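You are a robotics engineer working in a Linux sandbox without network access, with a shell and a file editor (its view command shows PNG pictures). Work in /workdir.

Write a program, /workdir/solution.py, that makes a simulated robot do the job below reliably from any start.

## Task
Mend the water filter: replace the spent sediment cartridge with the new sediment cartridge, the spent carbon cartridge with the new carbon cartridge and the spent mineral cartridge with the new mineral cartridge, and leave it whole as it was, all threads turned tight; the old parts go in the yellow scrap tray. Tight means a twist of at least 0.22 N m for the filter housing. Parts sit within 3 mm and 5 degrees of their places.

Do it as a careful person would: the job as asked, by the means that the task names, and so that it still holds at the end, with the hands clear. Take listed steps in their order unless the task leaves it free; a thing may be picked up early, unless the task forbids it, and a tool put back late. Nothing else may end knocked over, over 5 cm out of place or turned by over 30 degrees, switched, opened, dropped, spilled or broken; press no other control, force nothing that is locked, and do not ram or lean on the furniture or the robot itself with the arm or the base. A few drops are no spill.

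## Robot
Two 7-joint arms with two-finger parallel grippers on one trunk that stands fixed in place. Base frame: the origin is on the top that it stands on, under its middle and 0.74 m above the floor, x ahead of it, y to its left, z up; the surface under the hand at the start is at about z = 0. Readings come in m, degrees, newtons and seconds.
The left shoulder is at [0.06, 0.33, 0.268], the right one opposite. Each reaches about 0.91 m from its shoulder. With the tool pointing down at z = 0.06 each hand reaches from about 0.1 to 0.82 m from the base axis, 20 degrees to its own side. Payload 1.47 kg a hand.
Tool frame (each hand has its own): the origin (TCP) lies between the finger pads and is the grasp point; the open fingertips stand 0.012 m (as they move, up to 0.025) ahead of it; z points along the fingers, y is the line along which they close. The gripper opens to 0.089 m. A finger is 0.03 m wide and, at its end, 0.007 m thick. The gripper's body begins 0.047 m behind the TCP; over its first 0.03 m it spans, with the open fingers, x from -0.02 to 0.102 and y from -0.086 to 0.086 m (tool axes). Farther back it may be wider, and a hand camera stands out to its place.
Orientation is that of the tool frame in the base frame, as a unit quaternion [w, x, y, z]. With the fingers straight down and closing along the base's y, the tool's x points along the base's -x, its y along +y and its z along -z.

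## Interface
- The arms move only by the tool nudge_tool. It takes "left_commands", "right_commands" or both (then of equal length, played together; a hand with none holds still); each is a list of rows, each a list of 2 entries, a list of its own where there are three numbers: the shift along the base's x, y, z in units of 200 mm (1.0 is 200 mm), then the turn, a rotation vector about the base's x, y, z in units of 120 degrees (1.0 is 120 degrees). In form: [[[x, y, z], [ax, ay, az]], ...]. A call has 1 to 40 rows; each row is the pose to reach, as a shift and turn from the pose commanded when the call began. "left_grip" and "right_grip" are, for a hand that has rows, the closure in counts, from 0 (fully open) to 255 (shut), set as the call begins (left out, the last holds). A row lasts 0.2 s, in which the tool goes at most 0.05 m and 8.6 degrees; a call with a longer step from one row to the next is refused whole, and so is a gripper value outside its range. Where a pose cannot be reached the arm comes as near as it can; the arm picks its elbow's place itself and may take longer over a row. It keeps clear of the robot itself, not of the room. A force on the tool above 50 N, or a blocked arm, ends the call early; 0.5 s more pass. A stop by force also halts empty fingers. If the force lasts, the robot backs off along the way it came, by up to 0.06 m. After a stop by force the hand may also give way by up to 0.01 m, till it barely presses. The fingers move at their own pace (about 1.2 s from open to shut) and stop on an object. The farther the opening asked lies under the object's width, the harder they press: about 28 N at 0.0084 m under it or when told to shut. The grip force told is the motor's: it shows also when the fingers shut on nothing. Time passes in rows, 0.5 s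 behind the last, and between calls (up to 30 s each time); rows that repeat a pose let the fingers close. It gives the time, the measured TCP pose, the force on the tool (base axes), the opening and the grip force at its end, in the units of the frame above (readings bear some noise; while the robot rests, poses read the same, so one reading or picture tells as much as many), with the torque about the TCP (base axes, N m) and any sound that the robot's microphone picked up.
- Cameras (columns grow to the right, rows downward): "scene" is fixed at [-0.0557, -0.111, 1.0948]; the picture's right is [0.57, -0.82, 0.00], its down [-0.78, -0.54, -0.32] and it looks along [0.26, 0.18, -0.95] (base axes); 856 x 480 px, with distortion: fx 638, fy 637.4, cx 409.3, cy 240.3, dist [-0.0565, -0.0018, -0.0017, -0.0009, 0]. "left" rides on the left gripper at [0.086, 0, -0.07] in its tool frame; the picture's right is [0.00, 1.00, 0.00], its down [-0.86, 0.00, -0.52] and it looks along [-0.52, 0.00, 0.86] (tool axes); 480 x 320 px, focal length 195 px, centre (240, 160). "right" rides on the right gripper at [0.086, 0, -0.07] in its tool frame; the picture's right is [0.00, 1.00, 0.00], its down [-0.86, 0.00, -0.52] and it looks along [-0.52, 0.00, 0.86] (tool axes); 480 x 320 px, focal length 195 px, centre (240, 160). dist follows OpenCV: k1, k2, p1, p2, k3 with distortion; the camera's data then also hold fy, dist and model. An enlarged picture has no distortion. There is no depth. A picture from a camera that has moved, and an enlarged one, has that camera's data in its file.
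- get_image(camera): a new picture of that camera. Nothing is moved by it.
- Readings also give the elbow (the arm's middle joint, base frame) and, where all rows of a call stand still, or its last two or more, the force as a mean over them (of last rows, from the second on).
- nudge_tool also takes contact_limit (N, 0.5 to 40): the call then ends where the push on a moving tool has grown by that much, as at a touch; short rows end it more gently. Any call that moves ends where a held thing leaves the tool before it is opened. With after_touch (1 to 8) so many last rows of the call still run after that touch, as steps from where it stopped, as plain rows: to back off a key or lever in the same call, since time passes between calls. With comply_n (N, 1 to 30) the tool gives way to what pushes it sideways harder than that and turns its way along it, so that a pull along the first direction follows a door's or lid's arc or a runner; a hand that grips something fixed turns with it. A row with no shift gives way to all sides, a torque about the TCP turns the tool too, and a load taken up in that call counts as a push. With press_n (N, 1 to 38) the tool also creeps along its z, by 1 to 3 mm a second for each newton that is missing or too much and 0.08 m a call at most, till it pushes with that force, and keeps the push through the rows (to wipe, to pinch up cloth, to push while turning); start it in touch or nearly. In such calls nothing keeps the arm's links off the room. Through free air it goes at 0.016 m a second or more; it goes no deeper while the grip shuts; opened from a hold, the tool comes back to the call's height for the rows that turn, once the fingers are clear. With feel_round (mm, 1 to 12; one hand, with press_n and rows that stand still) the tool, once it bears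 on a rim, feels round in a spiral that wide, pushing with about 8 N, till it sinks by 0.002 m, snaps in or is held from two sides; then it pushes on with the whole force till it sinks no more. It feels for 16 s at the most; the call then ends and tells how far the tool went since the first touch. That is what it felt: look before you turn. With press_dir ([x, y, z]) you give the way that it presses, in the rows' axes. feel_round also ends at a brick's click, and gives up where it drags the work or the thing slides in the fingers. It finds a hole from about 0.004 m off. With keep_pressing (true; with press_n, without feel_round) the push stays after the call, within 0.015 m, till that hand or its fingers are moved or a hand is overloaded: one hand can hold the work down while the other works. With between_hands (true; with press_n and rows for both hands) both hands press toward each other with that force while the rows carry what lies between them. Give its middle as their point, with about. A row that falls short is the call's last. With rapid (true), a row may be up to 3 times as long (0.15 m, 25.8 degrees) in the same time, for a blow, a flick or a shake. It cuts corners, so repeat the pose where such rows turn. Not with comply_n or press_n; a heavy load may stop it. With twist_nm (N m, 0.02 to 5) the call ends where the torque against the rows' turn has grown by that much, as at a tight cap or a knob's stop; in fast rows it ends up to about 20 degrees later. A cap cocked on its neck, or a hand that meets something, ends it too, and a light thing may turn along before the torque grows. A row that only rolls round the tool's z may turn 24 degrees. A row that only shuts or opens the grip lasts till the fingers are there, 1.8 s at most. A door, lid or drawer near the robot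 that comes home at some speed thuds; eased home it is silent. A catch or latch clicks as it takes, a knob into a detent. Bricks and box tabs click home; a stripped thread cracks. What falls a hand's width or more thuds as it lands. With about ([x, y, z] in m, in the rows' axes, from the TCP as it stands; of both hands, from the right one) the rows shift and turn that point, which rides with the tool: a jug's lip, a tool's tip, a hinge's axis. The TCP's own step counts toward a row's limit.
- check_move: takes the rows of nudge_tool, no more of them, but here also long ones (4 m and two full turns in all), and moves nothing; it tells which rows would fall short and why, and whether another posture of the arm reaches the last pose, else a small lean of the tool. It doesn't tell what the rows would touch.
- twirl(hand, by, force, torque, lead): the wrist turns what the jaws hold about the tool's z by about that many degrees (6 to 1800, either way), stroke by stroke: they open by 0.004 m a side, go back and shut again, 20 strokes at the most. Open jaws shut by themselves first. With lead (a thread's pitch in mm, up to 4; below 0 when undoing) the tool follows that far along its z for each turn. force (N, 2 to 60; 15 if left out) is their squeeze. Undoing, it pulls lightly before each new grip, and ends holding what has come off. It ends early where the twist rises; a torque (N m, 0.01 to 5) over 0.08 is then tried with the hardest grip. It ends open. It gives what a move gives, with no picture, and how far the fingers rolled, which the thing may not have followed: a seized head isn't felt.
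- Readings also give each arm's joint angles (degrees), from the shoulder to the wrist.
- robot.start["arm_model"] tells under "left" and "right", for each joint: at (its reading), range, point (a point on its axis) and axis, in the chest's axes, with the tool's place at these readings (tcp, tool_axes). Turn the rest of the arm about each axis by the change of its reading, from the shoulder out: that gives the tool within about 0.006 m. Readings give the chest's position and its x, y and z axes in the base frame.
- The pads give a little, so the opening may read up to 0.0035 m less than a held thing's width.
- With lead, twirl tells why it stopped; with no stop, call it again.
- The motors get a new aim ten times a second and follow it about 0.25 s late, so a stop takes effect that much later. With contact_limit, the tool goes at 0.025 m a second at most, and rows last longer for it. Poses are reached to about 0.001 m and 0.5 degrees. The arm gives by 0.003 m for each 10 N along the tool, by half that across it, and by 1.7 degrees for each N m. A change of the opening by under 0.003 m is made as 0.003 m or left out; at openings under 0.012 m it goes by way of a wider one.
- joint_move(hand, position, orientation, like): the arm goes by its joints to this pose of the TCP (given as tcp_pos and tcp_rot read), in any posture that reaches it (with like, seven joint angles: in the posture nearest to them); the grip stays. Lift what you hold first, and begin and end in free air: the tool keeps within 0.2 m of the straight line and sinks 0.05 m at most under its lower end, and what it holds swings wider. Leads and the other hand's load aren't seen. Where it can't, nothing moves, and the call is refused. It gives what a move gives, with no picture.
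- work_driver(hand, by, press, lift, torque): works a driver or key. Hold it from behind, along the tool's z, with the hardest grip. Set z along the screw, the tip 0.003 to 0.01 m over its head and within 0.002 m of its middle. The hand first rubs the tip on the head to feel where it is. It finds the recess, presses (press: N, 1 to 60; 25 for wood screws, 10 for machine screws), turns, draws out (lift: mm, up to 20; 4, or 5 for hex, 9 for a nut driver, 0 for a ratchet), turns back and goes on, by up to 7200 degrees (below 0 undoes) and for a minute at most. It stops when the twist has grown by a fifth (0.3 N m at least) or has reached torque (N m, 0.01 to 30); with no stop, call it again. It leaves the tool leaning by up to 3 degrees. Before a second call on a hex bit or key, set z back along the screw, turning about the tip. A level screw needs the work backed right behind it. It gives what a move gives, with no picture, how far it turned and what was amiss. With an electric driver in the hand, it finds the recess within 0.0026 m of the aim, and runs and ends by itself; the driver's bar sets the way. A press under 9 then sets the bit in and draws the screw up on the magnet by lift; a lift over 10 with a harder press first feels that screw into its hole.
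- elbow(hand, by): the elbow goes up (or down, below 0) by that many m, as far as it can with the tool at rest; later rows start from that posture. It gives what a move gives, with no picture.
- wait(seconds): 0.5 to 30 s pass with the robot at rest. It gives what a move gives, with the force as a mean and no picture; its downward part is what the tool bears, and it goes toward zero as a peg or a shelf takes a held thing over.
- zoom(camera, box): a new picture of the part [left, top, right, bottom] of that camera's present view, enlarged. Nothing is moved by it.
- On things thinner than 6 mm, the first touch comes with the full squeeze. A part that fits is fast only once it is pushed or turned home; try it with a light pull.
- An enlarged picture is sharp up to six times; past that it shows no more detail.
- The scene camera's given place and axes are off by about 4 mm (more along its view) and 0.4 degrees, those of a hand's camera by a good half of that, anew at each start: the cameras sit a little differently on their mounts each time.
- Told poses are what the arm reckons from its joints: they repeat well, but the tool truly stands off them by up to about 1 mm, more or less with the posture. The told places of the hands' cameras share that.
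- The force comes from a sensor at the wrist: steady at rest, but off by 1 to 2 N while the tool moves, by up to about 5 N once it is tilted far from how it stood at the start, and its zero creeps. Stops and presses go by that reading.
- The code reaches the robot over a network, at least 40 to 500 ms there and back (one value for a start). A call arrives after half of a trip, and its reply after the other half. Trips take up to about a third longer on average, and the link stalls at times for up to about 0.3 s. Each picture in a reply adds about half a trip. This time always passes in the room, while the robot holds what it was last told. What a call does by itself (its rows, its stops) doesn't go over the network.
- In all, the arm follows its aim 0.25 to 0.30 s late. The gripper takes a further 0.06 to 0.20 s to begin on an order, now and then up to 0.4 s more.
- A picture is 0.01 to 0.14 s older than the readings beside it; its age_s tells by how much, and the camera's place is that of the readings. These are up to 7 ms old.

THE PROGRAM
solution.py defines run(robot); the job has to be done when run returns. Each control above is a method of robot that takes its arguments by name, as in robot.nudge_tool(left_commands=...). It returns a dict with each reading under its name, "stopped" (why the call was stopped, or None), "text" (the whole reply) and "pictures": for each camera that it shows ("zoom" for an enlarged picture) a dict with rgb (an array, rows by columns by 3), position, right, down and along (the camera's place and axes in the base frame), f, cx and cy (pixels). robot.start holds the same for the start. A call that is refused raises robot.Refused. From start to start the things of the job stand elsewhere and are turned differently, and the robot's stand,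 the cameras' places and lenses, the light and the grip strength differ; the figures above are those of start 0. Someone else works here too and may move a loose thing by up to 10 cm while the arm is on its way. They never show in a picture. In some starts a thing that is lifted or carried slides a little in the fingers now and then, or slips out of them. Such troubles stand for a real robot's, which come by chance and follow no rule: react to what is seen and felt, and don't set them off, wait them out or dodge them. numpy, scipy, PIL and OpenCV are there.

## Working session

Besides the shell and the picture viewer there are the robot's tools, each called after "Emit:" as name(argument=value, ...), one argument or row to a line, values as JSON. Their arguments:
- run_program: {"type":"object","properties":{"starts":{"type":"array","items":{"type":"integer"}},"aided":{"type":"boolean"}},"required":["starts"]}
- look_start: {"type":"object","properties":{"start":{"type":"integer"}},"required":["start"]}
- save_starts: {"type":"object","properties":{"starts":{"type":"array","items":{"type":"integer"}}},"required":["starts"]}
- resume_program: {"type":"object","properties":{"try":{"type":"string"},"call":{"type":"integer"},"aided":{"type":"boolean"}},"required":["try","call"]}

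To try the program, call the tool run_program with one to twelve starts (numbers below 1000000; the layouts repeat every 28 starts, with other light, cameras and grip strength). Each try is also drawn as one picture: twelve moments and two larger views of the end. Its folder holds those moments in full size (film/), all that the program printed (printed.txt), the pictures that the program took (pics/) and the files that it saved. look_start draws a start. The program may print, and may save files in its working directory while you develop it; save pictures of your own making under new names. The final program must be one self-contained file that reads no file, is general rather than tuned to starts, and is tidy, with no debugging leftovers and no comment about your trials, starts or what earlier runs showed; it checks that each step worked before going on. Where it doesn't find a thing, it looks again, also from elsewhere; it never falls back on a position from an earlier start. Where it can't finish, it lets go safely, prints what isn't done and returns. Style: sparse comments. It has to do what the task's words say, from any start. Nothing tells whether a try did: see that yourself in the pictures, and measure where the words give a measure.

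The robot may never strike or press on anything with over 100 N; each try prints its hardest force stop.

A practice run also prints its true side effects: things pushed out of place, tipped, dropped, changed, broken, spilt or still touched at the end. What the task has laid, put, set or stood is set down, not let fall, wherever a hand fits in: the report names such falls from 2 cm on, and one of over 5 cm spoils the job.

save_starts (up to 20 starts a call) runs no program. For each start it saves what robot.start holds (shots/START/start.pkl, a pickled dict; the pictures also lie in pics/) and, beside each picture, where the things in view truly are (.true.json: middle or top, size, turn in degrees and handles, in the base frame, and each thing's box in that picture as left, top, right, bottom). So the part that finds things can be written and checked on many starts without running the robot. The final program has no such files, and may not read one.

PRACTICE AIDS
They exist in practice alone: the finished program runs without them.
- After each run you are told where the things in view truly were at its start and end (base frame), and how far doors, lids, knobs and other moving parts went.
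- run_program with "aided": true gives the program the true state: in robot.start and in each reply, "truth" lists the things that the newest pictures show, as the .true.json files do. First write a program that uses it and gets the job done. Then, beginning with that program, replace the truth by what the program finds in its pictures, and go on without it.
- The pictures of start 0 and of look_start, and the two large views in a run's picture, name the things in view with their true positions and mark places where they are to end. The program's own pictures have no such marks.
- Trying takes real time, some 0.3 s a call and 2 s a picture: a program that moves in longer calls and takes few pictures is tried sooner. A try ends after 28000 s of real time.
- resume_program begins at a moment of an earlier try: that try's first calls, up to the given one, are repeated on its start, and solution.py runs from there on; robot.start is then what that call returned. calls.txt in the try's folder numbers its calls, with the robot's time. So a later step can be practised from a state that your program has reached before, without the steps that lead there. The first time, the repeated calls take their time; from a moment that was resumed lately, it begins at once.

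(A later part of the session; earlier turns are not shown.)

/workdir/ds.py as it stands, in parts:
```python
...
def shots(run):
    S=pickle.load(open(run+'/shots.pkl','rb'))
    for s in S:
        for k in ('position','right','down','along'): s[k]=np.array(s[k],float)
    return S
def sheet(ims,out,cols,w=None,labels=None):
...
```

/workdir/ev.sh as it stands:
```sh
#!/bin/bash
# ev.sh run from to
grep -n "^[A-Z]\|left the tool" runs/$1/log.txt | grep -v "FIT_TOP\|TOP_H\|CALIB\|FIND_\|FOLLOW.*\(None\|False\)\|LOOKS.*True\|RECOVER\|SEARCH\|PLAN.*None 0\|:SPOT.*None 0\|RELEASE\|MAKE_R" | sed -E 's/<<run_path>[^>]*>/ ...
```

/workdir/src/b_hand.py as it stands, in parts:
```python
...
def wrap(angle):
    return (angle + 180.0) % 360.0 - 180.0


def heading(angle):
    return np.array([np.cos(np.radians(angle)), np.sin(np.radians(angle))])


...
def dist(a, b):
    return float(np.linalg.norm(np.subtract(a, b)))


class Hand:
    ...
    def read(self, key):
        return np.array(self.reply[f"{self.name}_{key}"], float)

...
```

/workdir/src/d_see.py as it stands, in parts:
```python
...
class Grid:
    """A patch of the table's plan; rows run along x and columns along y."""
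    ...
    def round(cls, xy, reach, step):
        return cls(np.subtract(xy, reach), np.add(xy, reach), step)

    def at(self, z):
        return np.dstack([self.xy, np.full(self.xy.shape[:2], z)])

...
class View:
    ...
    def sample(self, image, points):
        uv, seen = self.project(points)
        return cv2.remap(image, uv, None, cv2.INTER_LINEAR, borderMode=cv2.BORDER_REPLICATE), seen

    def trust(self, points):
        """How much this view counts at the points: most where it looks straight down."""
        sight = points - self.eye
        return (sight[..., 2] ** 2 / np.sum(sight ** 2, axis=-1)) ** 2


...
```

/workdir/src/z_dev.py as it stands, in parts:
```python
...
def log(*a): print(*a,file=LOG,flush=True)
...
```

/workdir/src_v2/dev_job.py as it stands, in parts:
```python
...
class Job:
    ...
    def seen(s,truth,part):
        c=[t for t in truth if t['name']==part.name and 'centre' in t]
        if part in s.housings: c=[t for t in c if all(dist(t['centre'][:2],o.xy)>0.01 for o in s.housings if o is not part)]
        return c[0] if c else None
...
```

Emit:
run_program(
  starts=[100,133,134,136,137,140,141,142,143,144,145,146],
  aided=true,
)

```text
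start 100: the program ran to its end; ended at 1120 s after 573 calls; force stops 0; side effects: filter housing was dropped, not set down; filter sediment was dropped, not set down; filter carbon was dropped, not set down; filter housing was dropped, not set down; picture: runs/024_start100/film.png
truly, at the start (base frame, m): new sediment cartridge middle [0.317, 0.167, 0.05], turned 20.0 degrees; new carbon cartridge middle [0.115, -0.012, 0.05], turned -93.0 degrees; new mineral cartridge middle [0.549, 0.09, 0.05], turned -178.0 degrees; filter housing middle [0.32, -0.02, 0.091], turned -90.0 degrees; filter housing middle [0.32, -0.12, 0.091], turned -90.0 degrees; filter housing middle [0.32, -0.22, 0.091], turned -90.0 degrees; spent sediment cartridge middle [0.32, -0.02, 0.08], turned -90.0 degrees; spent carbon cartridge middle [0.32, -0.12, 0.08], turned -90.0 degrees; spent mineral cartridge middle [0.32, -0.22, 0.08], turned -90.0 degrees; yellow scrap tray top [0.25, -0.443, 0.004], turned -104.0 degrees; water filter leaflet middle [0.613, -0.198, 0.133], turned -87.0 degrees; yellow scrap tray middle [0.25, -0.443, 0.018], turned -104.0 degrees; water filter base middle [0.32, -0.14, 0.088], turned -90.0 degrees; spindle bridge middle [0.425, 0.32, 0.01], turned -90.0 degrees; mill top board middle [0.31, 0.29, 0.017], turned -90.0 degrees
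truly, at the end (base frame, m): new sediment cartridge middle [0.32, -0.021, 0.08], turned 9.0 degrees; new carbon cartridge middle [0.319, -0.12, 0.08], turned -121.0 degrees; new mineral cartridge middle [0.549, 0.09, 0.05], turned -178.0 degrees; filter housing middle [0.32, -0.02, 0.091], turned -70.0 degrees; filter housing middle [0.32, -0.12, 0.091], turned -179.0 degrees; filter housing middle [0.138, -0.261, 0.029], turned -139.0 degrees; spent sediment cartridge middle [0.306, -0.493, 0.054], turned -175.0 degrees; spent carbon cartridge middle [0.204, -0.437, 0.024], turned -14.0 degrees; spent mineral cartridge middle [0.321, -0.22, 0.08], turned -89.0 degrees; yellow scrap tray top [0.25, -0.443, 0.004], turned -104.0 degrees
LLLLLLLStopped: no way to take the mineral housing
Not done: the spent mineral cartridge is not in the tray; the new mineral cartridge is not in its place; the mineral housing is not tightened on a new cartridge
elbow -0.4769 time 1119.8

start 133: the program ran to its end; ended at 1784 s after 936 calls; force stops 0; side effects: none; picture: runs/024_start133/film.png
truly, at the start (base frame, m): new sediment cartridge middle [0.154, 0.115, 0.05], turned -74.0 degrees; new carbon cartridge middle [0.36, 0.366, 0.05], turned 59.0 degrees; new mineral cartridge middle [0.168, 0.258, 0.05], turned 7.0 degrees; filter housing middle [0.32, 0.18, 0.091], turned -90.0 degrees; filter housing middle [0.32, 0.08, 0.091], turned -90.0 degrees; filter housing middle [0.32, -0.02, 0.091], turned -90.0 degrees; spent sediment cartridge middle [0.32, 0.18, 0.08], turned -90.0 degrees; spent carbon cartridge middle [0.32, 0.08, 0.08], turned -90.0 degrees; spent mineral cartridge middle [0.32, -0.02, 0.08], turned -90.0 degrees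; yellow scrap tray top [0.325, -0.228, 0.004], turned -89.0 degrees; water filter base middle [0.32, 0.06, 0.088], turned -90.0 degrees; water filter leaflet middle [0.63, 0.008, 0.133], turned -89.0 degrees; mill top board middle [0.31, 0.49, 0.017], turned -90.0 degrees; yellow scrap tray middle [0.325, -0.228, 0.018], turned -89.0 degrees; spindle bridge middle [0.425, 0.52, 0.01], turned -90.0 degrees; mill back wall middle [0.29, 0.595, 0.031], turned 0.0 degrees
truly, at the end (base frame, m): new sediment cartridge middle [0.32, 0.179, 0.08], turned -48.0 degrees; new carbon cartridge middle [0.321, 0.08, 0.08], turned 57.0 degrees; new mineral cartridge middle [0.319, -0.021, 0.08], turned 107.0 degrees; filter housing middle [0.32, 0.18, 0.091], turned -70.0 degrees; filter housing middle [0.32, 0.08, 0.091], turned -24.0 degrees; filter housing middle [0.32, -0.02, 0.091], turned -177.0 degrees; spent sediment cartridge middle [0.39, -0.2, 0.054], turned -102.0 degrees; spent carbon cartridge middle [0.28, -0.228, 0.024], turned 1.0 degrees; spent mineral cartridge middle [0.392, -0.257, 0.054], turned -83.0 degrees; yellow scrap tray top [0.325, -0.228, 0.004], turned -89.0 degrees
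LLEVENT 512.2 right slip; LLLEVENT 864.3 left slip; LEVENT hold [-21.0, 0.152, -0.02]; EVENT hold [-21.0, 0.152, -0.02]; EVENT hold [-21.0, 0.152, -0.018]; EVENT hold [-21.0, 0.152, -0.02]; EVENT 1389.0 left slip; LThe filter is mended.
elbow -0.3999 time 1783.9

start 134: the program ran to its end; ended at 2189 s after 1022 calls; force stops 0; side effects: mill side tipped; mill side tipped; mill back tipped; mill side was pushed out of place; mill side was pushed out of place; mill back was pushed out of place; picture: runs/024_start134/film.png
truly, at the start (base frame, m): new sediment cartridge middle [0.076, 0.197, 0.05], turned 157.0 degrees; new carbon cartridge middle [0.38, 0.154, 0.05], turned 14.0 degrees; new mineral cartridge middle [0.22, 0.408, 0.05], turned 159.0 degrees; filter housing middle [0.27, 0.23, 0.091], turned -90.0 degrees; filter housing middle [0.27, 0.13, 0.091], turned -90.0 degrees; filter housing middle [0.27, 0.03, 0.091], turned -90.0 degrees; spent sediment cartridge middle [0.27, 0.23, 0.08], turned -90.0 degrees; spent carbon cartridge middle [0.27, 0.13, 0.08], turned -90.0 degrees; spent mineral cartridge middle [0.27, 0.03, 0.08], turned -90.0 degrees; yellow scrap tray top [0.251, -0.207, 0.004], turned -108.0 degrees; spindle bridge middle [0.375, 0.57, 0.01], turned -90.0 degrees; mill top board middle [0.26, 0.54, 0.017], turned -90.0 degrees; mill back wall middle [0.24, 0.645, 0.031], turned 0.0 degrees; grounds drawer middle [0.383, 0.71, 0.028], turned -90.0 degrees; mill side wall middle [0.24, 0.695, 0.031], turned -90.0 degrees; water filter base middle [0.27, 0.11, 0.088], turned -90.0 degrees
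truly, at the end (base frame, m): new sediment cartridge middle [0.271, 0.23, 0.08], turned -86.0 degrees; new carbon cartridge middle [0.438, -0.076, 0.02], turned -150.0 degrees; new mineral cartridge middle [0.22, 0.408, 0.05], turned 159.0 degrees; filter housing middle [0.27, 0.23, 0.091], turned 136.0 degrees; filter housing middle [0.1, 0.12, 0.061], turned 137.0 degrees; filter housing middle [0.27, 0.03, 0.091], turned -90.0 degrees; spent sediment cartridge middle [0.321, -0.201, 0.054], turned -100.0 degrees; spent carbon cartridge middle [0.258, -0.181, 0.054], turned -74.0 degrees; spent mineral cartridge middle [0.27, 0.03, 0.08], turned -90.0 degrees; yellow scrap tray top [0.251, -0.207, 0.004], turned -108.0 degrees
LLLLLEVENT 599.5 left slip; LLEVENT 881.7 left slip; LEVENT 1015.7 left slip; LLLLEVENT 1379.2 right slip; LLLLLEVENT 1967.7 left slip; LStopped: no place for the new carbon cartridge
Not done: the spent mineral cartridge is not in the tray; the new carbon cartridge is not in its place; the new mineral cartridge is not in its place; the carbon housing is not tightened on a new cartridge; the mineral housing is not tightened on a new cartridge
elbow -0.335 time 2188.8

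start 136: the program ran to its end; ended at 2595 s after 1462 calls; force stops 0; side effects: none; picture: runs/024_start136/film.png
truly, at the start (base frame, m): new sediment cartridge middle [0.481, 0.04, 0.05], turned -98.0 degrees; new carbon cartridge middle [0.446, -0.173, 0.05], turned -24.0 degrees; new mineral cartridge middle [0.191, 0.034, 0.05], turned -95.0 degrees; filter housing middle [0.32, -0.02, 0.091], turned -90.0 degrees; filter housing middle [0.32, -0.12, 0.091], turned -90.0 degrees; filter housing middle [0.32, -0.22, 0.091], turned -90.0 degrees; spent sediment cartridge middle [0.32, -0.02, 0.08], turned -90.0 degrees; spent carbon cartridge middle [0.32, -0.12, 0.08], turned -90.0 degrees; spent mineral cartridge middle [0.32, -0.22, 0.08], turned -90.0 degrees; water filter leaflet middle [0.639, -0.034, 0.133], turned -93.0 degrees; yellow scrap tray middle [0.257, -0.442, 0.018], turned -83.0 degrees; water filter base middle [0.32, -0.14, 0.088], turned -90.0 degrees; spindle bridge middle [0.425, 0.32, 0.01], turned -90.0 degrees; mill top board middle [0.31, 0.29, 0.017], turned -90.0 degrees
truly, at the end (base frame, m): new sediment cartridge middle [0.32, -0.021, 0.08], turned -88.0 degrees; new carbon cartridge middle [0.319, -0.12, 0.08], turned -41.0 degrees; new mineral cartridge middle [0.421, 0.119, 0.05], turned -102.0 degrees; filter housing middle [0.32, -0.02, 0.091], turned -179.0 degrees; filter housing middle [0.32, -0.12, 0.091], turned 2.0 degrees; filter housing middle [0.14, -0.081, 0.061], turned -135.0 degrees; spent sediment cartridge middle [0.301, -0.444, 0.024], turned -84.0 degrees; spent carbon cartridge middle [0.193, -0.472, 0.054], turned 168.0 degrees; spent mineral cartridge middle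 [0.422, -0.602, 0.05], turned -109.0 degrees; yellow scrap tray top [0.258, -0.442, 0.004], turned -83.0 degrees
LLLLLLLLStopped: the mineral stage keeps going wrong
Not done: the spent mineral cartridge is not in the tray; the new mineral cartridge is not in its place; the mineral housing is not tightened on a new cartridge
elbow -0.4841 time 2595.0

start 137: the program ran to its end; ended at 1645 s after 825 calls; force stops 0; side effects: filter sediment old on the floor; filter carbon old on the floor; filter sediment old was dropped, not set down; picture: runs/024_start137/film.png
truly, at the start (base frame, m): new sediment cartridge middle [0.311, 0.0, 0.05], turned 130.0 degrees; new carbon cartridge middle [0.172, -0.184, 0.05], turned 116.0 degrees; new mineral cartridge middle [0.471, -0.178, 0.05], turned 103.0 degrees; filter housing middle [0.32, -0.12, 0.091], turned -90.0 degrees; filter housing middle [0.32, -0.22, 0.091], turned -90.0 degrees; filter housing middle [0.32, -0.32, 0.091], turned -90.0 degrees; spent sediment cartridge middle [0.32, -0.12, 0.08], turned -90.0 degrees; spent carbon cartridge middle [0.32, -0.22, 0.08], turned -90.0 degrees; spent mineral cartridge middle [0.32, -0.32, 0.08], turned -90.0 degrees; yellow scrap tray top [0.241, -0.564, 0.004], turned -115.0 degrees; water filter leaflet middle [0.64, -0.135, 0.133], turned -85.0 degrees; spindle bridge middle [0.425, 0.22, 0.01], turned -90.0 degrees; mill top board middle [0.31, 0.19, 0.017], turned -90.0 degrees; water filter base middle [0.32, -0.24, 0.088], turned -90.0 degrees; yellow scrap tray middle [0.241, -0.564, 0.018], turned -115.0 degrees; mill back wall middle [0.29, 0.295, 0.031], turned 0.0 degrees
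truly, at the end (base frame, m): new sediment cartridge middle [0.321, -0.119, 0.08], turned 120.0 degrees; new carbon cartridge middle [0.44, 0.0, 0.05], turned 106.0 degrees; new mineral cartridge middle [0.471, -0.178, 0.05], turned 103.0 degrees; filter housing middle [0.32, -0.12, 0.091], turned -6.0 degrees; filter housing middle [0.18, 0.001, 0.061], turned -35.0 degrees; filter housing middle [0.32, -0.32, 0.091], turned -90.0 degrees; spent sediment cartridge middle [-0.344, -0.564, -0.72], turned 113.0 degrees; spent mineral cartridge middle [0.32, -0.32, 0.08], turned -90.0 degrees; yellow scrap tray top [-0.198, -0.213, -0.736], turned -86.0 degrees
LLLLLLEVENT 968.2 right slip; LLL1637 spent car 90 BAD [-0.043, -0.453, -0.72]; Stopped: no way to take the spent carbon cartridge
Not done: the spent carbon cartridge is not in the tray; the spent mineral cartridge is not in the tray; the new carbon cartridge is not in its place; the new mineral cartridge is not in its place; the carbon housing is not tightened on a new cartridge; the mineral housing is not tightened on a new cartridge
elbow -0.609 time 1645.3

start 140: the program ran to its end; ended at 2557 s after 1123 calls; force stops 0; side effects: none; picture: runs/024_start140/film.png
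truly, at the start (base frame, m): new sediment cartridge middle [0.275, 0.272, 0.05], turned 168.0 degrees; new carbon cartridge middle [0.204, 0.124, 0.05], turned 22.0 degrees; new mineral cartridge middle [0.156, 0.258, 0.05], turned -35.0 degrees; filter housing middle [0.32, 0.08, 0.091], turned -90.0 degrees; filter housing middle [0.32, -0.02, 0.091], turned -90.0 degrees; filter housing middle [0.32, -0.12, 0.091], turned -90.0 degrees; spent sediment cartridge middle [0.32, 0.08, 0.08], turned -90.0 degrees; spent carbon cartridge middle [0.32, -0.02, 0.08], turned -90.0 degrees; spent mineral cartridge middle [0.32, -0.12, 0.08], turned -90.0 degrees; yellow scrap tray top [0.344, -0.37, 0.004], turned -100.0 degrees; water filter leaflet middle [0.575, 0.017, 0.133], turned -104.0 degrees; water filter base middle [0.32, -0.04, 0.088], turned -90.0 degrees; yellow scrap tray middle [0.344, -0.37, 0.018], turned -100.0 degrees; mill top board middle [0.31, 0.39, 0.017], turned -90.0 degrees
truly, at the end (base frame, m): new sediment cartridge middle [0.32, 0.079, 0.08], turned -176.0 degrees; new carbon cartridge middle [0.32, -0.021, 0.08], turned -42.0 degrees; new mineral cartridge middle [0.321, -0.121, 0.08], turned 46.0 degrees; filter housing middle [0.32, 0.08, 0.091], turned 174.0 degrees; filter housing middle [0.32, -0.02, 0.091], turned -178.0 degrees; filter housing middle [0.32, -0.12, 0.091], turned -180.0 degrees; spent sediment cartridge middle [0.391, -0.378, 0.024], turned -100.0 degrees; spent carbon cartridge middle [0.277, -0.388, 0.054], turned -156.0 degrees; spent mineral cartridge middle [0.285, -0.318, 0.054], turned 148.0 degrees; yellow scrap tray top [0.344, -0.37, 0.004], turned -100.0 degrees
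LLLLLLLLLLLEVENT hold [3.0, 0.126, 0.01]; LLLEVENT 1774.2 left slip; LEVENT 2361.9 right slip; The filter is mended.
elbow -0.4229 time 2556.8

start 141: the program ran to its end; ended at 1209 s after 676 calls; force stops 0; side effects: filter sediment was dropped, not set down; filter housing was dropped, not set down; filter mineral was dropped, not set down; picture: runs/024_start141/film.png
truly, at the start (base frame, m): new sediment cartridge middle [0.246, 0.369, 0.05], turned -92.0 degrees; new carbon cartridge middle [0.318, 0.338, 0.05], turned -86.0 degrees; new mineral cartridge middle [0.076, 0.128, 0.05], turned 125.0 degrees; filter housing middle [0.22, 0.23, 0.091], turned -90.0 degrees; filter housing middle [0.22, 0.13, 0.091], turned -90.0 degrees; filter housing middle [0.22, 0.03, 0.091], turned -90.0 degrees; spent sediment cartridge middle [0.22, 0.23, 0.08], turned -90.0 degrees; spent carbon cartridge middle [0.22, 0.13, 0.08], turned -90.0 degrees; spent mineral cartridge middle [0.22, 0.03, 0.08], turned -90.0 degrees; yellow scrap tray top [0.303, -0.212, 0.004], turned -82.0 degrees; water filter leaflet middle [0.517, 0.22, 0.133], turned -81.0 degrees; water filter base middle [0.22, 0.11, 0.088], turned -90.0 degrees; spindle bridge middle [0.325, 0.57, 0.01], turned -90.0 degrees; yellow scrap tray middle [0.303, -0.212, 0.018], turned -82.0 degrees; mill top board middle [0.21, 0.54, 0.017], turned -90.0 degrees; mill back wall middle [0.19, 0.645, 0.031], turned 0.0 degrees
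truly, at the end (base frame, m): new sediment cartridge middle [0.219, 0.23, 0.08], turned -68.0 degrees; new carbon cartridge middle [0.22, 0.129, 0.08], turned -93.0 degrees; new mineral cartridge middle [0.22, 0.03, 0.08], turned -86.0 degrees; filter housing middle [0.22, 0.23, 0.091], turned 166.0 degrees; filter housing middle [0.22, 0.13, 0.091], turned -175.0 degrees; filter housing middle [0.22, 0.03, 0.091], turned 167.0 degrees; spent sediment cartridge middle [0.363, -0.176, 0.054], turned -101.0 degrees; spent carbon cartridge middle [0.372, -0.234, 0.054], turned -97.0 degrees; spent mineral cartridge middle [0.281, -0.181, 0.054], turned 19.0 degrees; yellow scrap tray top [0.303, -0.212, 0.004], turned -82.0 degrees
base; L657 mineral h None BAD None; 699 spent min 11 BAD [0.239, -0.008, 0.089]; L1039 mineral h None BAD None; 1104 mineral h None BAD None; 1130 mineral h None BAD None; The filter is mended.
elbow -0.3349 time 1208.8

start 142: the program ran to its end; ended at 1133 s after 616 calls; force stops 0; side effects: filter sediment old was dropped, not set down; filter mineral old was dropped, not set down; picture: runs/024_start142/film.png
truly, at the start (base frame, m): new sediment cartridge middle [0.325, -0.009, 0.05], turned 114.0 degrees; new carbon cartridge middle [0.139, 0.017, 0.05], turned -46.0 degrees; new mineral cartridge middle [0.193, -0.315, 0.05], turned -34.0 degrees; filter housing middle [0.32, -0.12, 0.091], turned -90.0 degrees; filter housing middle [0.32, -0.22, 0.091], turned -90.0 degrees; filter housing middle [0.32, -0.32, 0.091], turned -90.0 degrees; spent sediment cartridge middle [0.32, -0.12, 0.08], turned -90.0 degrees; spent carbon cartridge middle [0.32, -0.22, 0.08], turned -90.0 degrees; spent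 mineral cartridge middle [0.32, -0.32, 0.08], turned -90.0 degrees; yellow scrap tray top [0.244, -0.517, 0.004], turned -88.0 degrees; yellow scrap tray middle [0.244, -0.517, 0.018], turned -88.0 degrees; water filter base middle [0.32, -0.24, 0.088], turned -90.0 degrees; water filter leaflet middle [0.632, -0.237, 0.133], turned -84.0 degrees; mill top board middle [0.31, 0.19, 0.017], turned -90.0 degrees; spindle bridge middle [0.425, 0.22, 0.01], turned -90.0 degrees
truly, at the end (base frame, m): new sediment cartridge middle [0.317, -0.124, 0.08], turned 104.0 degrees; new carbon cartridge middle [0.317, -0.224, 0.08], turned -85.0 degrees; new mineral cartridge middle [0.46, -0.46, 0.05], turned -122.0 degrees; filter housing middle [0.318, -0.124, 0.091], turned -179.0 degrees; filter housing middle [0.318, -0.224, 0.091], turned 137.0 degrees; filter housing middle [0.456, -0.318, 0.061], turned -155.0 degrees; spent sediment cartridge middle [0.177, -0.51, 0.024], turned 1.0 degrees; spent carbon cartridge middle [0.245, -0.547, 0.054], turned -178.0 degrees; spent mineral cartridge middle [0.241, -0.397, 0.021], turned 0.0 degrees
EVENT 121.7 right slip; LLLLLLStopped: no way to take the spent mineral cartridge
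Not done: the spent mineral cartridge is not in the tray; the new mineral cartridge is not in its place; the mineral housing is not tightened on a new cartridge
elbow -0.5901 time 1133.1

start 143: the program ran to its end; ended at 2744 s after 1575 calls; force stops 0; side effects: none; picture: runs/024_start143/film.png
truly, at the start (base frame, m): new sediment cartridge middle [0.12, 0.028, 0.05], turned 39.0 degrees; new carbon cartridge middle [0.389, 0.081, 0.05], turned 89.0 degrees; new mineral cartridge middle [0.394, -0.013, 0.05], turned -168.0 degrees; filter housing middle [0.32, -0.12, 0.091], turned -90.0 degrees; filter housing middle [0.32, -0.22, 0.091], turned -90.0 degrees; filter housing middle [0.32, -0.32, 0.091], turned -90.0 degrees; spent sediment cartridge middle [0.32, -0.12, 0.08], turned -90.0 degrees; spent carbon cartridge middle [0.32, -0.22, 0.08], turned -90.0 degrees; spent mineral cartridge middle [0.32, -0.32, 0.08], turned -90.0 degrees; water filter leaflet middle [0.58, -0.168, 0.133], turned -91.0 degrees; water filter base middle [0.32, -0.24, 0.088], turned -90.0 degrees; yellow scrap tray middle [0.209, -0.526, 0.018], turned -82.0 degrees; mill top board middle [0.31, 0.19, 0.017], turned -90.0 degrees; spindle bridge middle [0.425, 0.22, 0.01], turned -90.0 degrees
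truly, at the end (base frame, m): new sediment cartridge middle [0.32, -0.119, 0.08], turned 102.0 degrees; new carbon cartridge middle [0.317, -0.219, 0.08], turned 44.0 degrees; new mineral cartridge middle [0.316, -0.32, 0.08], turned -132.0 degrees; filter housing middle [0.319, -0.12, 0.091], turned 77.0 degrees; filter housing middle [0.318, -0.22, 0.091], turned -165.0 degrees; filter housing middle [0.437, -0.499, 0.061], turned 144.0 degrees; spent sediment cartridge middle [0.161, -0.54, 0.024], turned -172.0 degrees; spent carbon cartridge middle [0.281, -0.541, 0.054], turned -172.0 degrees; spent mineral cartridge middle [0.208, -0.492, 0.054], turned -135.0 degrees; yellow scrap tray top [0.209, -0.526, 0.004], turned -82.0 degrees
LLLLLLLLLStopped: the mineral stage keeps going wrong
Not done: the mineral housing is not tightened on a new cartridge
elbow -0.546 time 2744.0

start 144: the program ran to its end; ended at 1708 s after 843 calls; force stops 0; side effects: filter sediment old was dropped, not set down; picture: runs/024_start144/film.png
truly, at the start (base frame, m): new sediment cartridge middle [0.206, 0.341, 0.05], turned 113.0 degrees; new carbon cartridge middle [0.197, 0.119, 0.05], turned 22.0 degrees; new mineral cartridge middle [0.434, 0.165, 0.05], turned 138.0 degrees; filter housing middle [0.32, 0.18, 0.091], turned -90.0 degrees; filter housing middle [0.32, 0.08, 0.091], turned -90.0 degrees; filter housing middle [0.32, -0.02, 0.091], turned -90.0 degrees; spent sediment cartridge middle [0.32, 0.18, 0.08], turned -90.0 degrees; spent carbon cartridge middle [0.32, 0.08, 0.08], turned -90.0 degrees; spent mineral cartridge middle [0.32, -0.02, 0.08], turned -90.0 degrees; yellow scrap tray top [0.371, -0.241, 0.004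], turned -83.0 degrees; water filter leaflet middle [0.601, -0.036, 0.133], turned -90.0 degrees; yellow scrap tray middle [0.371, -0.241, 0.018], turned -83.0 degrees; water filter base middle [0.32, 0.06, 0.088], turned -90.0 degrees; mill top board middle [0.31, 0.49, 0.017], turned -90.0 degrees
truly, at the end (base frame, m): new sediment cartridge middle [0.313, 0.186, 0.08], turned 160.0 degrees; new carbon cartridge middle [0.315, 0.085, 0.08], turned 154.0 degrees; new mineral cartridge middle [0.317, -0.014, 0.08], turned -102.0 degrees; filter housing middle [0.314, 0.186, 0.091], turned 35.0 degrees; filter housing middle [0.315, 0.086, 0.091], turned -178.0 degrees; filter housing middle [0.317, -0.014, 0.091], turned -177.0 degrees; spent sediment cartridge middle [0.435, -0.04, 0.02], turned 107.0 degrees; spent carbon cartridge middle [0.435, -0.206, 0.054], turned -98.0 degrees; spent mineral cartridge middle [0.377, -0.271, 0.054], turned -144.0 degrees; yellow scrap tray top [0.371, -0.241, 0.004], turned -83.0 degrees
728 spent sed 90 BAD [0.435, -0.04, 0.02]; LLLNot done: the spent sediment cartridge is not in the tray
elbow -0.381 time 1707.8

start 145: the program ran to its end; ended at 1643 s after 723 calls; force stops 0; side effects: filter housing on the floor; filter sediment old was dropped, not set down; picture: runs/024_start145/film.png
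truly, at the start (base frame, m): new sediment cartridge middle [0.195, -0.093, 0.05], turned -136.0 degrees; new carbon cartridge middle [0.419, 0.112, 0.05], turned -177.0 degrees; new mineral cartridge middle [0.025, 0.115, 0.05], turned -10.0 degrees; filter housing middle [0.32, 0.08, 0.091], turned -90.0 degrees; filter housing middle [0.32, -0.02, 0.091], turned -90.0 degrees; filter housing middle [0.32, -0.12, 0.091], turned -90.0 degrees; spent sediment cartridge middle [0.32, 0.08, 0.08], turned -90.0 degrees; spent carbon cartridge middle [0.32, -0.02, 0.08], turned -90.0 degrees; spent mineral cartridge middle [0.32, -0.12, 0.08], turned -90.0 degrees; yellow scrap tray top [0.343, -0.353, 0.004], turned -112.0 degrees; water filter base middle [0.32, -0.04, 0.088], turned -90.0 degrees; water filter leaflet middle [0.62, -0.062, 0.133], turned -81.0 degrees; yellow scrap tray middle [0.343, -0.353, 0.018], turned -112.0 degrees; mill top board middle [0.31, 0.39, 0.017], turned -90.0 degrees; spindle bridge middle [0.425, 0.42, 0.01], turned -90.0 degrees
truly, at the end (base frame, m): new sediment cartridge middle [0.319, 0.081, 0.08], turned -139.0 degrees; new carbon cartridge middle [0.419, 0.112, 0.05], turned -177.0 degrees; new mineral cartridge middle [0.025, 0.115, 0.05], turned -10.0 degrees; filter housing middle [0.32, 0.08, 0.091], turned 99.0 degrees; filter housing middle [-0.08, -0.067, -0.711], turned -99.0 degrees; filter housing middle [0.32, -0.12, 0.091], turned -90.0 degrees; spent sediment cartridge middle [0.292, -0.348, 0.024], turned -168.0 degrees; spent carbon cartridge middle [0.32, -0.02, 0.08], turned -90.0 degrees; spent mineral cartridge middle [0.32, -0.12, 0.08], turned -90.0 degrees; yellow scrap tray top [0.311, -0.366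, 0.004], turned -107.0 degrees
LL595 carbon ho 90 BAD [-0.08, -0.067, -0.711]; 687 carbon ho 90 BAD [-0.08, -0.067, -0.711]; 794 carbon ho 90 BAD [-0.08, -0.067, -0.711]; 873 carbon ho 90 BAD [-0.08, -0.067, -0.711]; 988 carbon ho 90 BAD [-0.08, -0.067, -0.711]; 1075 carbon ho 90 BAD [-0.08, -0.067, -0.711]; 1170 carbon ho 90 BAD [-0.08, -0.067, -0.711]; 1638 carbon ho 90 BAD [-0.08, -0.067, -0.711]; Stopped: cannot find the carbon housing
Not done: the spent carbon cartridge is not in the tray; the spent mineral cartridge is not in the tray; the new carbon cartridge is not in its place; the new mineral cartridge is not in its place; the carbon housing is not tightened on a new cartridge; the mineral housing is not tightened on a new cartridge
elbow -0.4791 time 1643.2

start 146: the program ran to its end; ended at 2098 s after 1286 calls; force stops 0; side effects: filter sediment old was dropped, not set down; picture: runs/024_start146/film.png
truly, at the start (base frame, m): new sediment cartridge middle [0.155, 0.241, 0.05], turned 95.0 degrees; new carbon cartridge middle [0.44, 0.023, 0.05], turned 89.0 degrees; new mineral cartridge middle [0.381, 0.191, 0.05], turned 27.0 degrees; filter housing middle [0.32, 0.08, 0.091], turned -90.0 degrees; filter housing middle [0.32, -0.02, 0.091], turned -90.0 degrees; filter housing middle [0.32, -0.12, 0.091], turned -90.0 degrees; spent sediment cartridge middle [0.32, 0.08, 0.08], turned -90.0 degrees; spent carbon cartridge middle [0.32, -0.02, 0.08], turned -90.0 degrees; spent mineral cartridge middle [0.32, -0.12, 0.08], turned -90.0 degrees; yellow scrap tray top [0.28, -0.351, 0.004], turned -80.0 degrees; water filter base middle [0.32, -0.04, 0.088], turned -90.0 degrees; yellow scrap tray middle [0.28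, -0.351, 0.018], turned -80.0 degrees; water filter leaflet middle [0.639, -0.092, 0.133], turned -87.0 degrees; mill top board middle [0.31, 0.39, 0.017], turned -90.0 degrees
truly, at the end (base frame, m): 
LLLLLLStopped: the mineral stage keeps going wrong
Not done: the spent mineral cartridge is not in the tray; the new mineral cartridge is not in its place; the mineral housing is not tightened on a new cartridge
elbow -0.448 time 2098.1
```

```bash
cd /workdir; for s in 136 143 146; do echo == $s; ./ev.sh 024_start$s 0 99999 200 | grep -v "CANDID\|FIT_HOLD" | tail -7; done
```

```text
== 136
1948:FEEL_DOWN (([ 0.42 -0.600 0.084 ],-216.916,0),5) -> 0.000
1960:FEEL_DOWN (([ 0.42 -0.6 0.066],-216.869,0),4) -> 0.018
1961:SET_DOWN (right,<spent mineral [ 0.42 -0.600] 0.000 None>,([ 0.42 -0.6 0.084],-216.869,0),(table,[ 0.42 -0.6 ],0,0.012)) -> True
1969:PLAN (<spent mineral [ 0.419 -0.600] 0.000 None>) -> (right,([ 0.419 -0.600 0.084 ],-216.950,0),(0,0.084,0))
1978:FEEL_DOWN (([ 0.419 -0.600 0.084 ],-216.950,0),5) -> 0.000
1990:FEEL_DOWN (([ 0.42 -0.6 0.066],-216.869,0),4) -> 0.017
1991:SET_DOWN (right,<spent mineral [ 0.419 -0.600] 0.000 None>,([ 0.42 -0.6 0.084],-216.869,0),(table,[ 0.42 -0.6 ],0,0.012)) -> True
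== 143
2098:SET_DOWN (right,<mineral housing [ 0.438 -0.498] 0.000 None>,([ 0.319 -0.318 0.148 ],-117.416,0),(seat,[ 0.319 -0.318],0.036,0)) -> True
2105:PLAN (<mineral housing [ 0.310 -0.321 ] 0.036 None>) -> (right,([ 0.310 -0.321 0.148 ],-117.949,0),(0,0.112,0))
2113:FEEL_DOWN (([ 0.310 -0.321 0.148 ],-117.949,0),5) -> 0.000
2125:FEEL_DOWN (([ 0.319 -0.318 0.14 ],-117.416,0),4) -> 0.101
2132:SET_DOWN (right,<mineral housing [ 0.310 -0.321 ] 0.036 None>,([ 0.319 -0.318 0.148 ],-117.416,0),(seat,[ 0.319 -0.318],0.036,0)) -> False
2141:FEEL_DOWN (([ 0.44 -0.5 0.094],-204.102,0),4) -> 0.016
2142:SET_DOWN (right,<mineral housing [ 0.310 -0.321 ] 0.036 None>,([ 0.44 -0.5 0.112],-204.102,0),(table,[ 0.44 -0.5 ],0,0.010)) -> True
== 146
1709:FEEL_DOWN (([ 0.520 -0.419 0.084 ],-191.062,0),5) -> 0.000
1721:FEEL_DOWN (([ 0.52 -0.42 0.066],-191.070,0),4) -> 0.017
1722:SET_DOWN (right,<spent mineral [ 0.520 -0.419] 0.000 None>,([ 0.52 -0.42 0.084],-191.070,0),(table,[ 0.52 -0.42],0,0.012)) -> True
1730:PLAN (<spent mineral [ 0.520 -0.420] 0.000 None>) -> (right,([ 0.520 -0.420 0.084 ],-191.075,0),(0,0.084,0))
1739:FEEL_DOWN (([ 0.520 -0.420 0.084 ],-191.075,0),5) -> 0.000
1751:FEEL_DOWN (([ 0.52 -0.42 0.066],-191.070,0),4) -> 0.018
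1752:SET_DOWN (right,<spent mineral [ 0.520 -0.420] 0.000 None>,([ 0.52 -0.42 0.084],-191.070,0),(table,[ 0.52 -0.42],0,0.012)) -> True
```

```bash
cd /workdir && cat > t45.py <<'E'
from t38 import *
ims=[];lab=[]
for r in sorted(glob.glob('runs/02[34]_*')):
    S=shots(r); got=0
    for k,s in enumerate(S):
        if s['f']<250 or not s['tag'].endswith('study') or got>1: continue
        v=mk2(s); B=[t for t in s['truth'] if t['name']=='water filter base']
        if not B: continue
        b=B[0]; row=heading(b['yaw'])
        for i in range(3):
            seat=np.array(b['centre'][:2])+(0.1*i-0.12)*row
            if any('centre' in t and ('cartr' in t['name'] or 'hous' in t['name']) and dist(t['centre'][:2],seat)<0.045 for t in s['truth']): continue
            g=Grid.round(seat,0.045,0.0003); im,seen=v.sample(v.rgb,g.at(0.041))
            if seen.all() and v.trust(np.append(seat,0.04))>0.8:
                im=im.copy(); got+=1
                for rr in(0.01,0.02,0.03,0.04): cv2.line(im,(150+int(rr/0.0003),147),(150+int(rr/0.0003),153),(255,0,0),1)
                ims.append(im); lab.append(f'{r[-3:]}:{k}')
print(len(ims)); sheet(ims[:12],'pics/a.png',4,300,lab[:12])
E
python3 t45.py; for s in 137 134; do echo == $s; ./ev.sh 024_start$s 0 99999 150 | grep "SHOVE\|DROPPED\|TRAY\|left the\|TRUTH" | sed "s/'size.*'tilt'//; s/'foot_top.*//; s/ q=.*//" | tail -22; done
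```

```text
0
== 137
168:DROPPED spent sediment [ 0.313 -0.143 0.284]
187:FOLLOW_TRAY ((View,View,View)) -> True
199:TRUTH {'name': 'spent sediment', 'centre': [0.214, -0.206, 0.02], : 90, 
272:FOLLOW_TRAY ((View,View,View)) -> True
284:TRUTH {'name': 'spent sediment', 'centre': [0.292, -0.567, 0.024], : 90, 
330:DROPPED sediment housing [ 0.29 -0.104 0.312]
352:TRUTH {'name': 'filter housing', 'centre': [0.32, -0.12, 0.097], : 0, 
403:DROPPED carbon housing [ 0.321 -0.22 0.312]
487:TRUTH {'name': 'filter housing', 'centre': [0.219, -0.204, 0.045], : 107, 
539:TRUTH {'name': 'filter housing', 'centre': [0.136, -0.097, 0.029], : 90, 
583:TRUTH {'name': 'filter housing', 'centre': [0.18, 0.001, 0.061], : 0, 
601:DROPPED spent carbon [ 0.251 -0.375 0.284]
632:TRUTH {'name': 'spent carbon', 'centre': [0.191, -0.386, 0.02], : 90, 
671:TRUTH {'name': 'spent carbon', 'centre': [0.198, -0.444, 0.021], : 90, 
709:FOLLOW_TRAY ((View,View,View)) -> True
721:TRUTH {'name': 'spent carbon', 'centre': [0.199, -0.545, 0.022], : 90, 
759:FOLLOW_TRAY ((View,View,View)) -> True
771:TRUTH {'name': 'spent carbon', 'centre': [0.098, -0.54, 0.02], : 90, 
809:FOLLOW_TRAY ((View,View,View)) -> True
812:TRUTH {'name': 'spent carbon', 'centre': [0.093, -0.617, 0.05], : 0, 
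1024:TRUTH {'name': 'spent carbon', 'centre': [-0.043, -0.453, -0.72], : 90, 
1029:SHOVE (<spent carbon [0.346 0.337] 0.023 [ 0.99 -0.01 -0.16]>) raised Failed('no way to take the spent carbon cartridge')
== 134
464:TRUTH {'name': 'filter housing', 'centre': [0.286, 0.378, 0.029], : 90, 
516:TRUTH {'name': 'filter housing', 'centre': [0.061, 0.6, 0.029], : 90, 
592:TRUTH {'name': 'filter housing', 'centre': [0.166, 0.603, 0.032], : 94, 
637:TRUTH {'name': 'filter housing', 'centre': [0.414, 0.249, 0.029], : 90, 
683:SHOVE (<sediment housing [0.413 0.249] 0.000 [ 0.15 -0.99 0. ]>) raised Lost()
715:TRUTH {'name': 'filter housing', 'centre': [0.406, 0.294, 0.028], : 90, 
726:SHOVE (<sediment housing [0.405 0.293] 0.000 [ 0.15 -0.99 0. ]>) raised Lost()
758:TRUTH {'name': 'filter housing', 'centre': [0.421, 0.2, 0.028], : 90, 
769:SHOVE (<sediment housing [0.420 0.2 ] 0.000 [ 0.14 -0.99 0. ]>) raised Lost()
801:TRUTH {'name': 'filter housing', 'centre': [0.433, 0.106, 0.028], : 90, 
854:TRUTH {'name': 'new carbon', 'centre': [0.365, -0.005, 0.037], : 69, 
865:SHOVE (<sediment housing [0.432 0.105] 0.000 [ 0.13 -0.99 0. ]>) raised Lost()
897:TRUTH {'name': 'filter housing', 'centre': [0.419, 0.2, 0.028], : 90, 
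908:SHOVE (<sediment housing [0.418 0.199] 0.000 [ 0.15 -0.99 0. ]>) raised Lost()
940:TRUTH {'name': 'filter housing', 'centre': [0.407, 0.294, 0.028], : 90, 
951:SHOVE (<sediment housing [0.406 0.293] 0.000 [ 0.14 -0.99 0. ]>) raised Lost()
983:TRUTH {'name': 'filter housing', 'centre': [0.395, 0.388, 0.028], : 90, 
994:SHOVE (<sediment housing [0.394 0.388] 0.000 [ 0.14 -0.99 0. ]>) raised Lost()
1026:TRUTH {'name': 'filter housing', 'centre': [0.389, 0.434, 0.028], : 90, 
1068:TRUTH {'name': 'filter housing', 'centre': [0.34, 0.38, 0.061], : 0, 
1196:TRUTH {'name': 'spent carbon', 'centre': [0.27, 0.129, 0.08], : 0, 
1280:TRUTH {'name': 'new carbon', 'centre': [0.438, -0.077, 0.02], : 90, Traceback (most recent call last):
  File "/workdir/t45.py", line 18, in <module>
    print(len(ims)); sheet(ims[:12],'pics/a.png',4,300,lab[:12])
                     ~~~~~^^^^^^^^^^^^^^^^^^^^^^^^^^^^^^^^^^^^^^
  File "/workdir/ds.py", line 11, in sheet
    H=max(i.shape[0] for i in ims);W=max(i.shape[1] for i in ims)
ValueError: max() iterable argument is empty
```

View /workdir/pics/a.png

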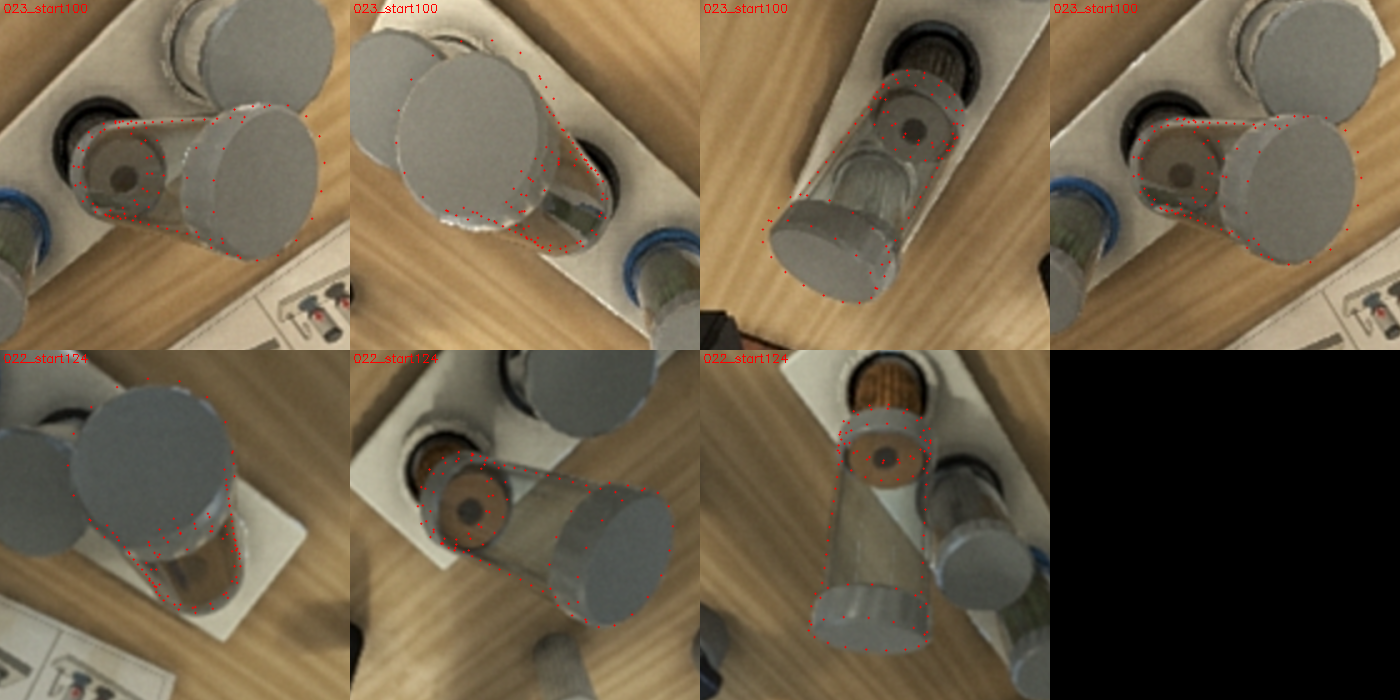

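```bash
cd /workdir && grep -n "FIND_TRAY\|FOLLOW_TRAY.*True" runs/024_start137/log.txt | cut -c1-110 | head -24; python3 - <<'E'
from t38 import *
S=shots('runs/024_start137'); last=None
for k,s in enumerate(S):
    for t in s['truth']:
        if t['name']=='yellow scrap tray' and 'centre' in t and t['centre']!=last: last=t['centre']; print(k,last,t['yaw'],end='; ')
E
sed -n 168,188p runs/024_start137/log.txt | grep shot | tr '\n' ' '; grep -c "FOLLOW_TRAY.*True" runs/02[1-4]*/log.txt | grep -v ":0" | tr '\n' ' '
```

```text
37:FIND_TRAY (Grid) -> ([ 0.2452 -0.5722],-25.3992) 0.4s
82:FIND_TRAY (Grid) -> ([ 0.241  -0.5483],-19.7390) 0.2s
146:FIND_TRAY (Grid) -> ([ 0.2404 -0.5506],-25.1574) 0.1s
186:FIND_TRAY (Grid) -> ([ 0.252 -0.551],-22.0457) 0.1s
187:FOLLOW_TRAY ((View,View,View)) -> True 0.1s
271:FIND_TRAY (Grid) -> ([ 0.2393 -0.5631],-24.1635) 0.1s
272:FOLLOW_TRAY ((View,View,View)) -> True 0.1s
348:FIND_TRAY (Grid) -> ([ 0.2208 -0.557 ],68.9848) 0.2s
421:FIND_TRAY (Grid) -> ([ 0.2256 -0.5542],84.5764) 0.2s
526:FIND_TRAY (Grid) -> ([ 0.2387 -0.5532],-27.6913) 0.1s
579:FIND_TRAY (Grid) -> ([ 0.2045 -0.5465],66.9982) 0.1s
619:FIND_TRAY (Grid) -> ([ 0.2386 -0.5662],-24.4653) 0.1s
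658:FIND_TRAY (Grid) -> ([ 0.2375 -0.569 ],-23.9424) 0.1s
708:FIND_TRAY (Grid) -> ([ 0.0765 -0.5893],66.0686) 0.1s
709:FOLLOW_TRAY ((View,View,View)) -> True 0.1s
758:FIND_TRAY (Grid) -> ([ 0.1421 -0.666 ],-24.0619) 0.1s
759:FOLLOW_TRAY ((View,View,View)) -> True 0.1s
808:FIND_TRAY (Grid) -> ([-0.0532 -0.5623],20.0345) 0.1s
809:FOLLOW_TRAY ((View,View,View)) -> True 0.1s
830:FIND_TRAY (Grid) -> ([-0.0462 -0.5664],18.8232) 0.1s
860:FIND_TRAY (Grid) -> ([-0.2745 -0.7725],-23.6650) 0.1s
4 [0.241, -0.564, 0.018] -115.0; 138 [0.241, -0.565, 0.018] -114.0; 145 [0.08, -0.589, 0.215] 156.0; 149 [0.08, -0.59, 0.018] 156.0; 156 [0.141, -0.666, 0.216] -114.0; 160 [0.141, -0.666, 0.018] -114.0; 167 [0.054, -0.531, 0.342] 113.0; 171 [-0.055, -0.564, 0.018] 110.0;   shot 33 recover/views_over   shot 34 recover/views_over   shot 35 recover/views_over   shot 36 recover/views_over   shot 37 recover/views_over   shot 38 recover/views_over runs/021_start111/log.txt:1 runs/021_start114/log.txt:1 runs/021_start115/log.txt:1 runs/021_start119/log.txt:1 runs/022_start123/log.txt:1 runs/022_start129/log.txt:7 runs/022_start130/log.txt:2 runs/023_start100/log.txt:3 runs/023_start121/log.txt:1 runs/023_start128/log.txt:3 runs/023_start139/log.txt:1 runs/024_start136/log.txt:3 runs/024_start137/log.txt:5 runs/024_start140/log.txt:3 runs/024_start142/log.txt:1 runs/024_start143/log.txt:1 runs/024_start145/log.txt:2 
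```

```bash
cd /workdir && cat > t46.py <<'E'
from t38 import *
import re
for r in sorted(glob.glob('runs/02[2-4]_*')):
    L=open(r+'/log.txt').read().split('\n')
    if not any(re.match('FOLLOW_TRAY.*True',l) for l in L): continue
    S=shots(r); cur=None; k=0
    for i,l in enumerate(L):
        if l.startswith('  shot'): k=int(l.split()[1])
        m=re.match(r'FIND_TRAY.*\(\[(.*?)\],(\S+?)\)',l)
        if m:
            e=(np.array(m[1].split(),float),float(m[2])); cur=cur or e
            if 'True' in L[i+1] and 'FOLLOW' in L[i+1]:
                T=[t for s in S[:k+1] for t in s['truth'] if t['name']=='yellow scrap tray' and 'centre' in t][-1]
                f=lambda e:f"{1000*dist(e[0],T['centre'][:2]):.0f}/{abs(wrap(2*(e[1]-T['yaw']-90))/2):.0f}"
                print(r[5:8]+r[-3:],k,f(cur),'->',f(e),end=' | '); cur=e
E
python3 t46.py
```

```text
022123 96 15/5 -> 3/0 | 022129 41 23/7 -> 1/0 | 022129 51 24/0 -> 6/0 | 022129 61 18/4 -> 4/0 | 022129 74 14/2 -> 6/0 | 022129 84 20/2 -> 6/0 | 022129 98 18/1 -> 6/1 | 022129 116 20/1 -> 5/0 | 022130 39 1/0 -> 48/83 | 022130 77 48/83 -> 9/7 | 023100 41 5/0 -> 44/90 | 023100 73 44/90 -> 6/3 | 023100 126 37/0 -> 6/0 | 023121 33 12/3 -> 8/1 | 023128 44 6/0 -> 4/0 | 023128 53 4/0 -> 43/89 | 023128 72 43/89 -> 5/4 | 023139 62 10/1 -> 7/0 | 024136 81 8/1 -> 12/2 | 024136 157 12/2 -> 4/1 | 024136 170 4/1 -> 16/0 | 024137 38 9/0 -> 17/3 | 024137 53 17/3 -> 2/1 | 024137 151 162/90 -> 4/0 | 024137 162 100/90 -> 1/0 | 024137 173 222/44 -> 2/0 | 024140 205 3/0 -> 47/88 | 024140 258 47/88 -> 3/0 | 024140 261 3/0 -> 12/0 | 024142 31 7/1 -> 2/1 | 024143 97 7/0 -> 5/0 | 024145 38 36/4 -> 4/0 | 024145 131 4/0 -> 12/0 | 
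```

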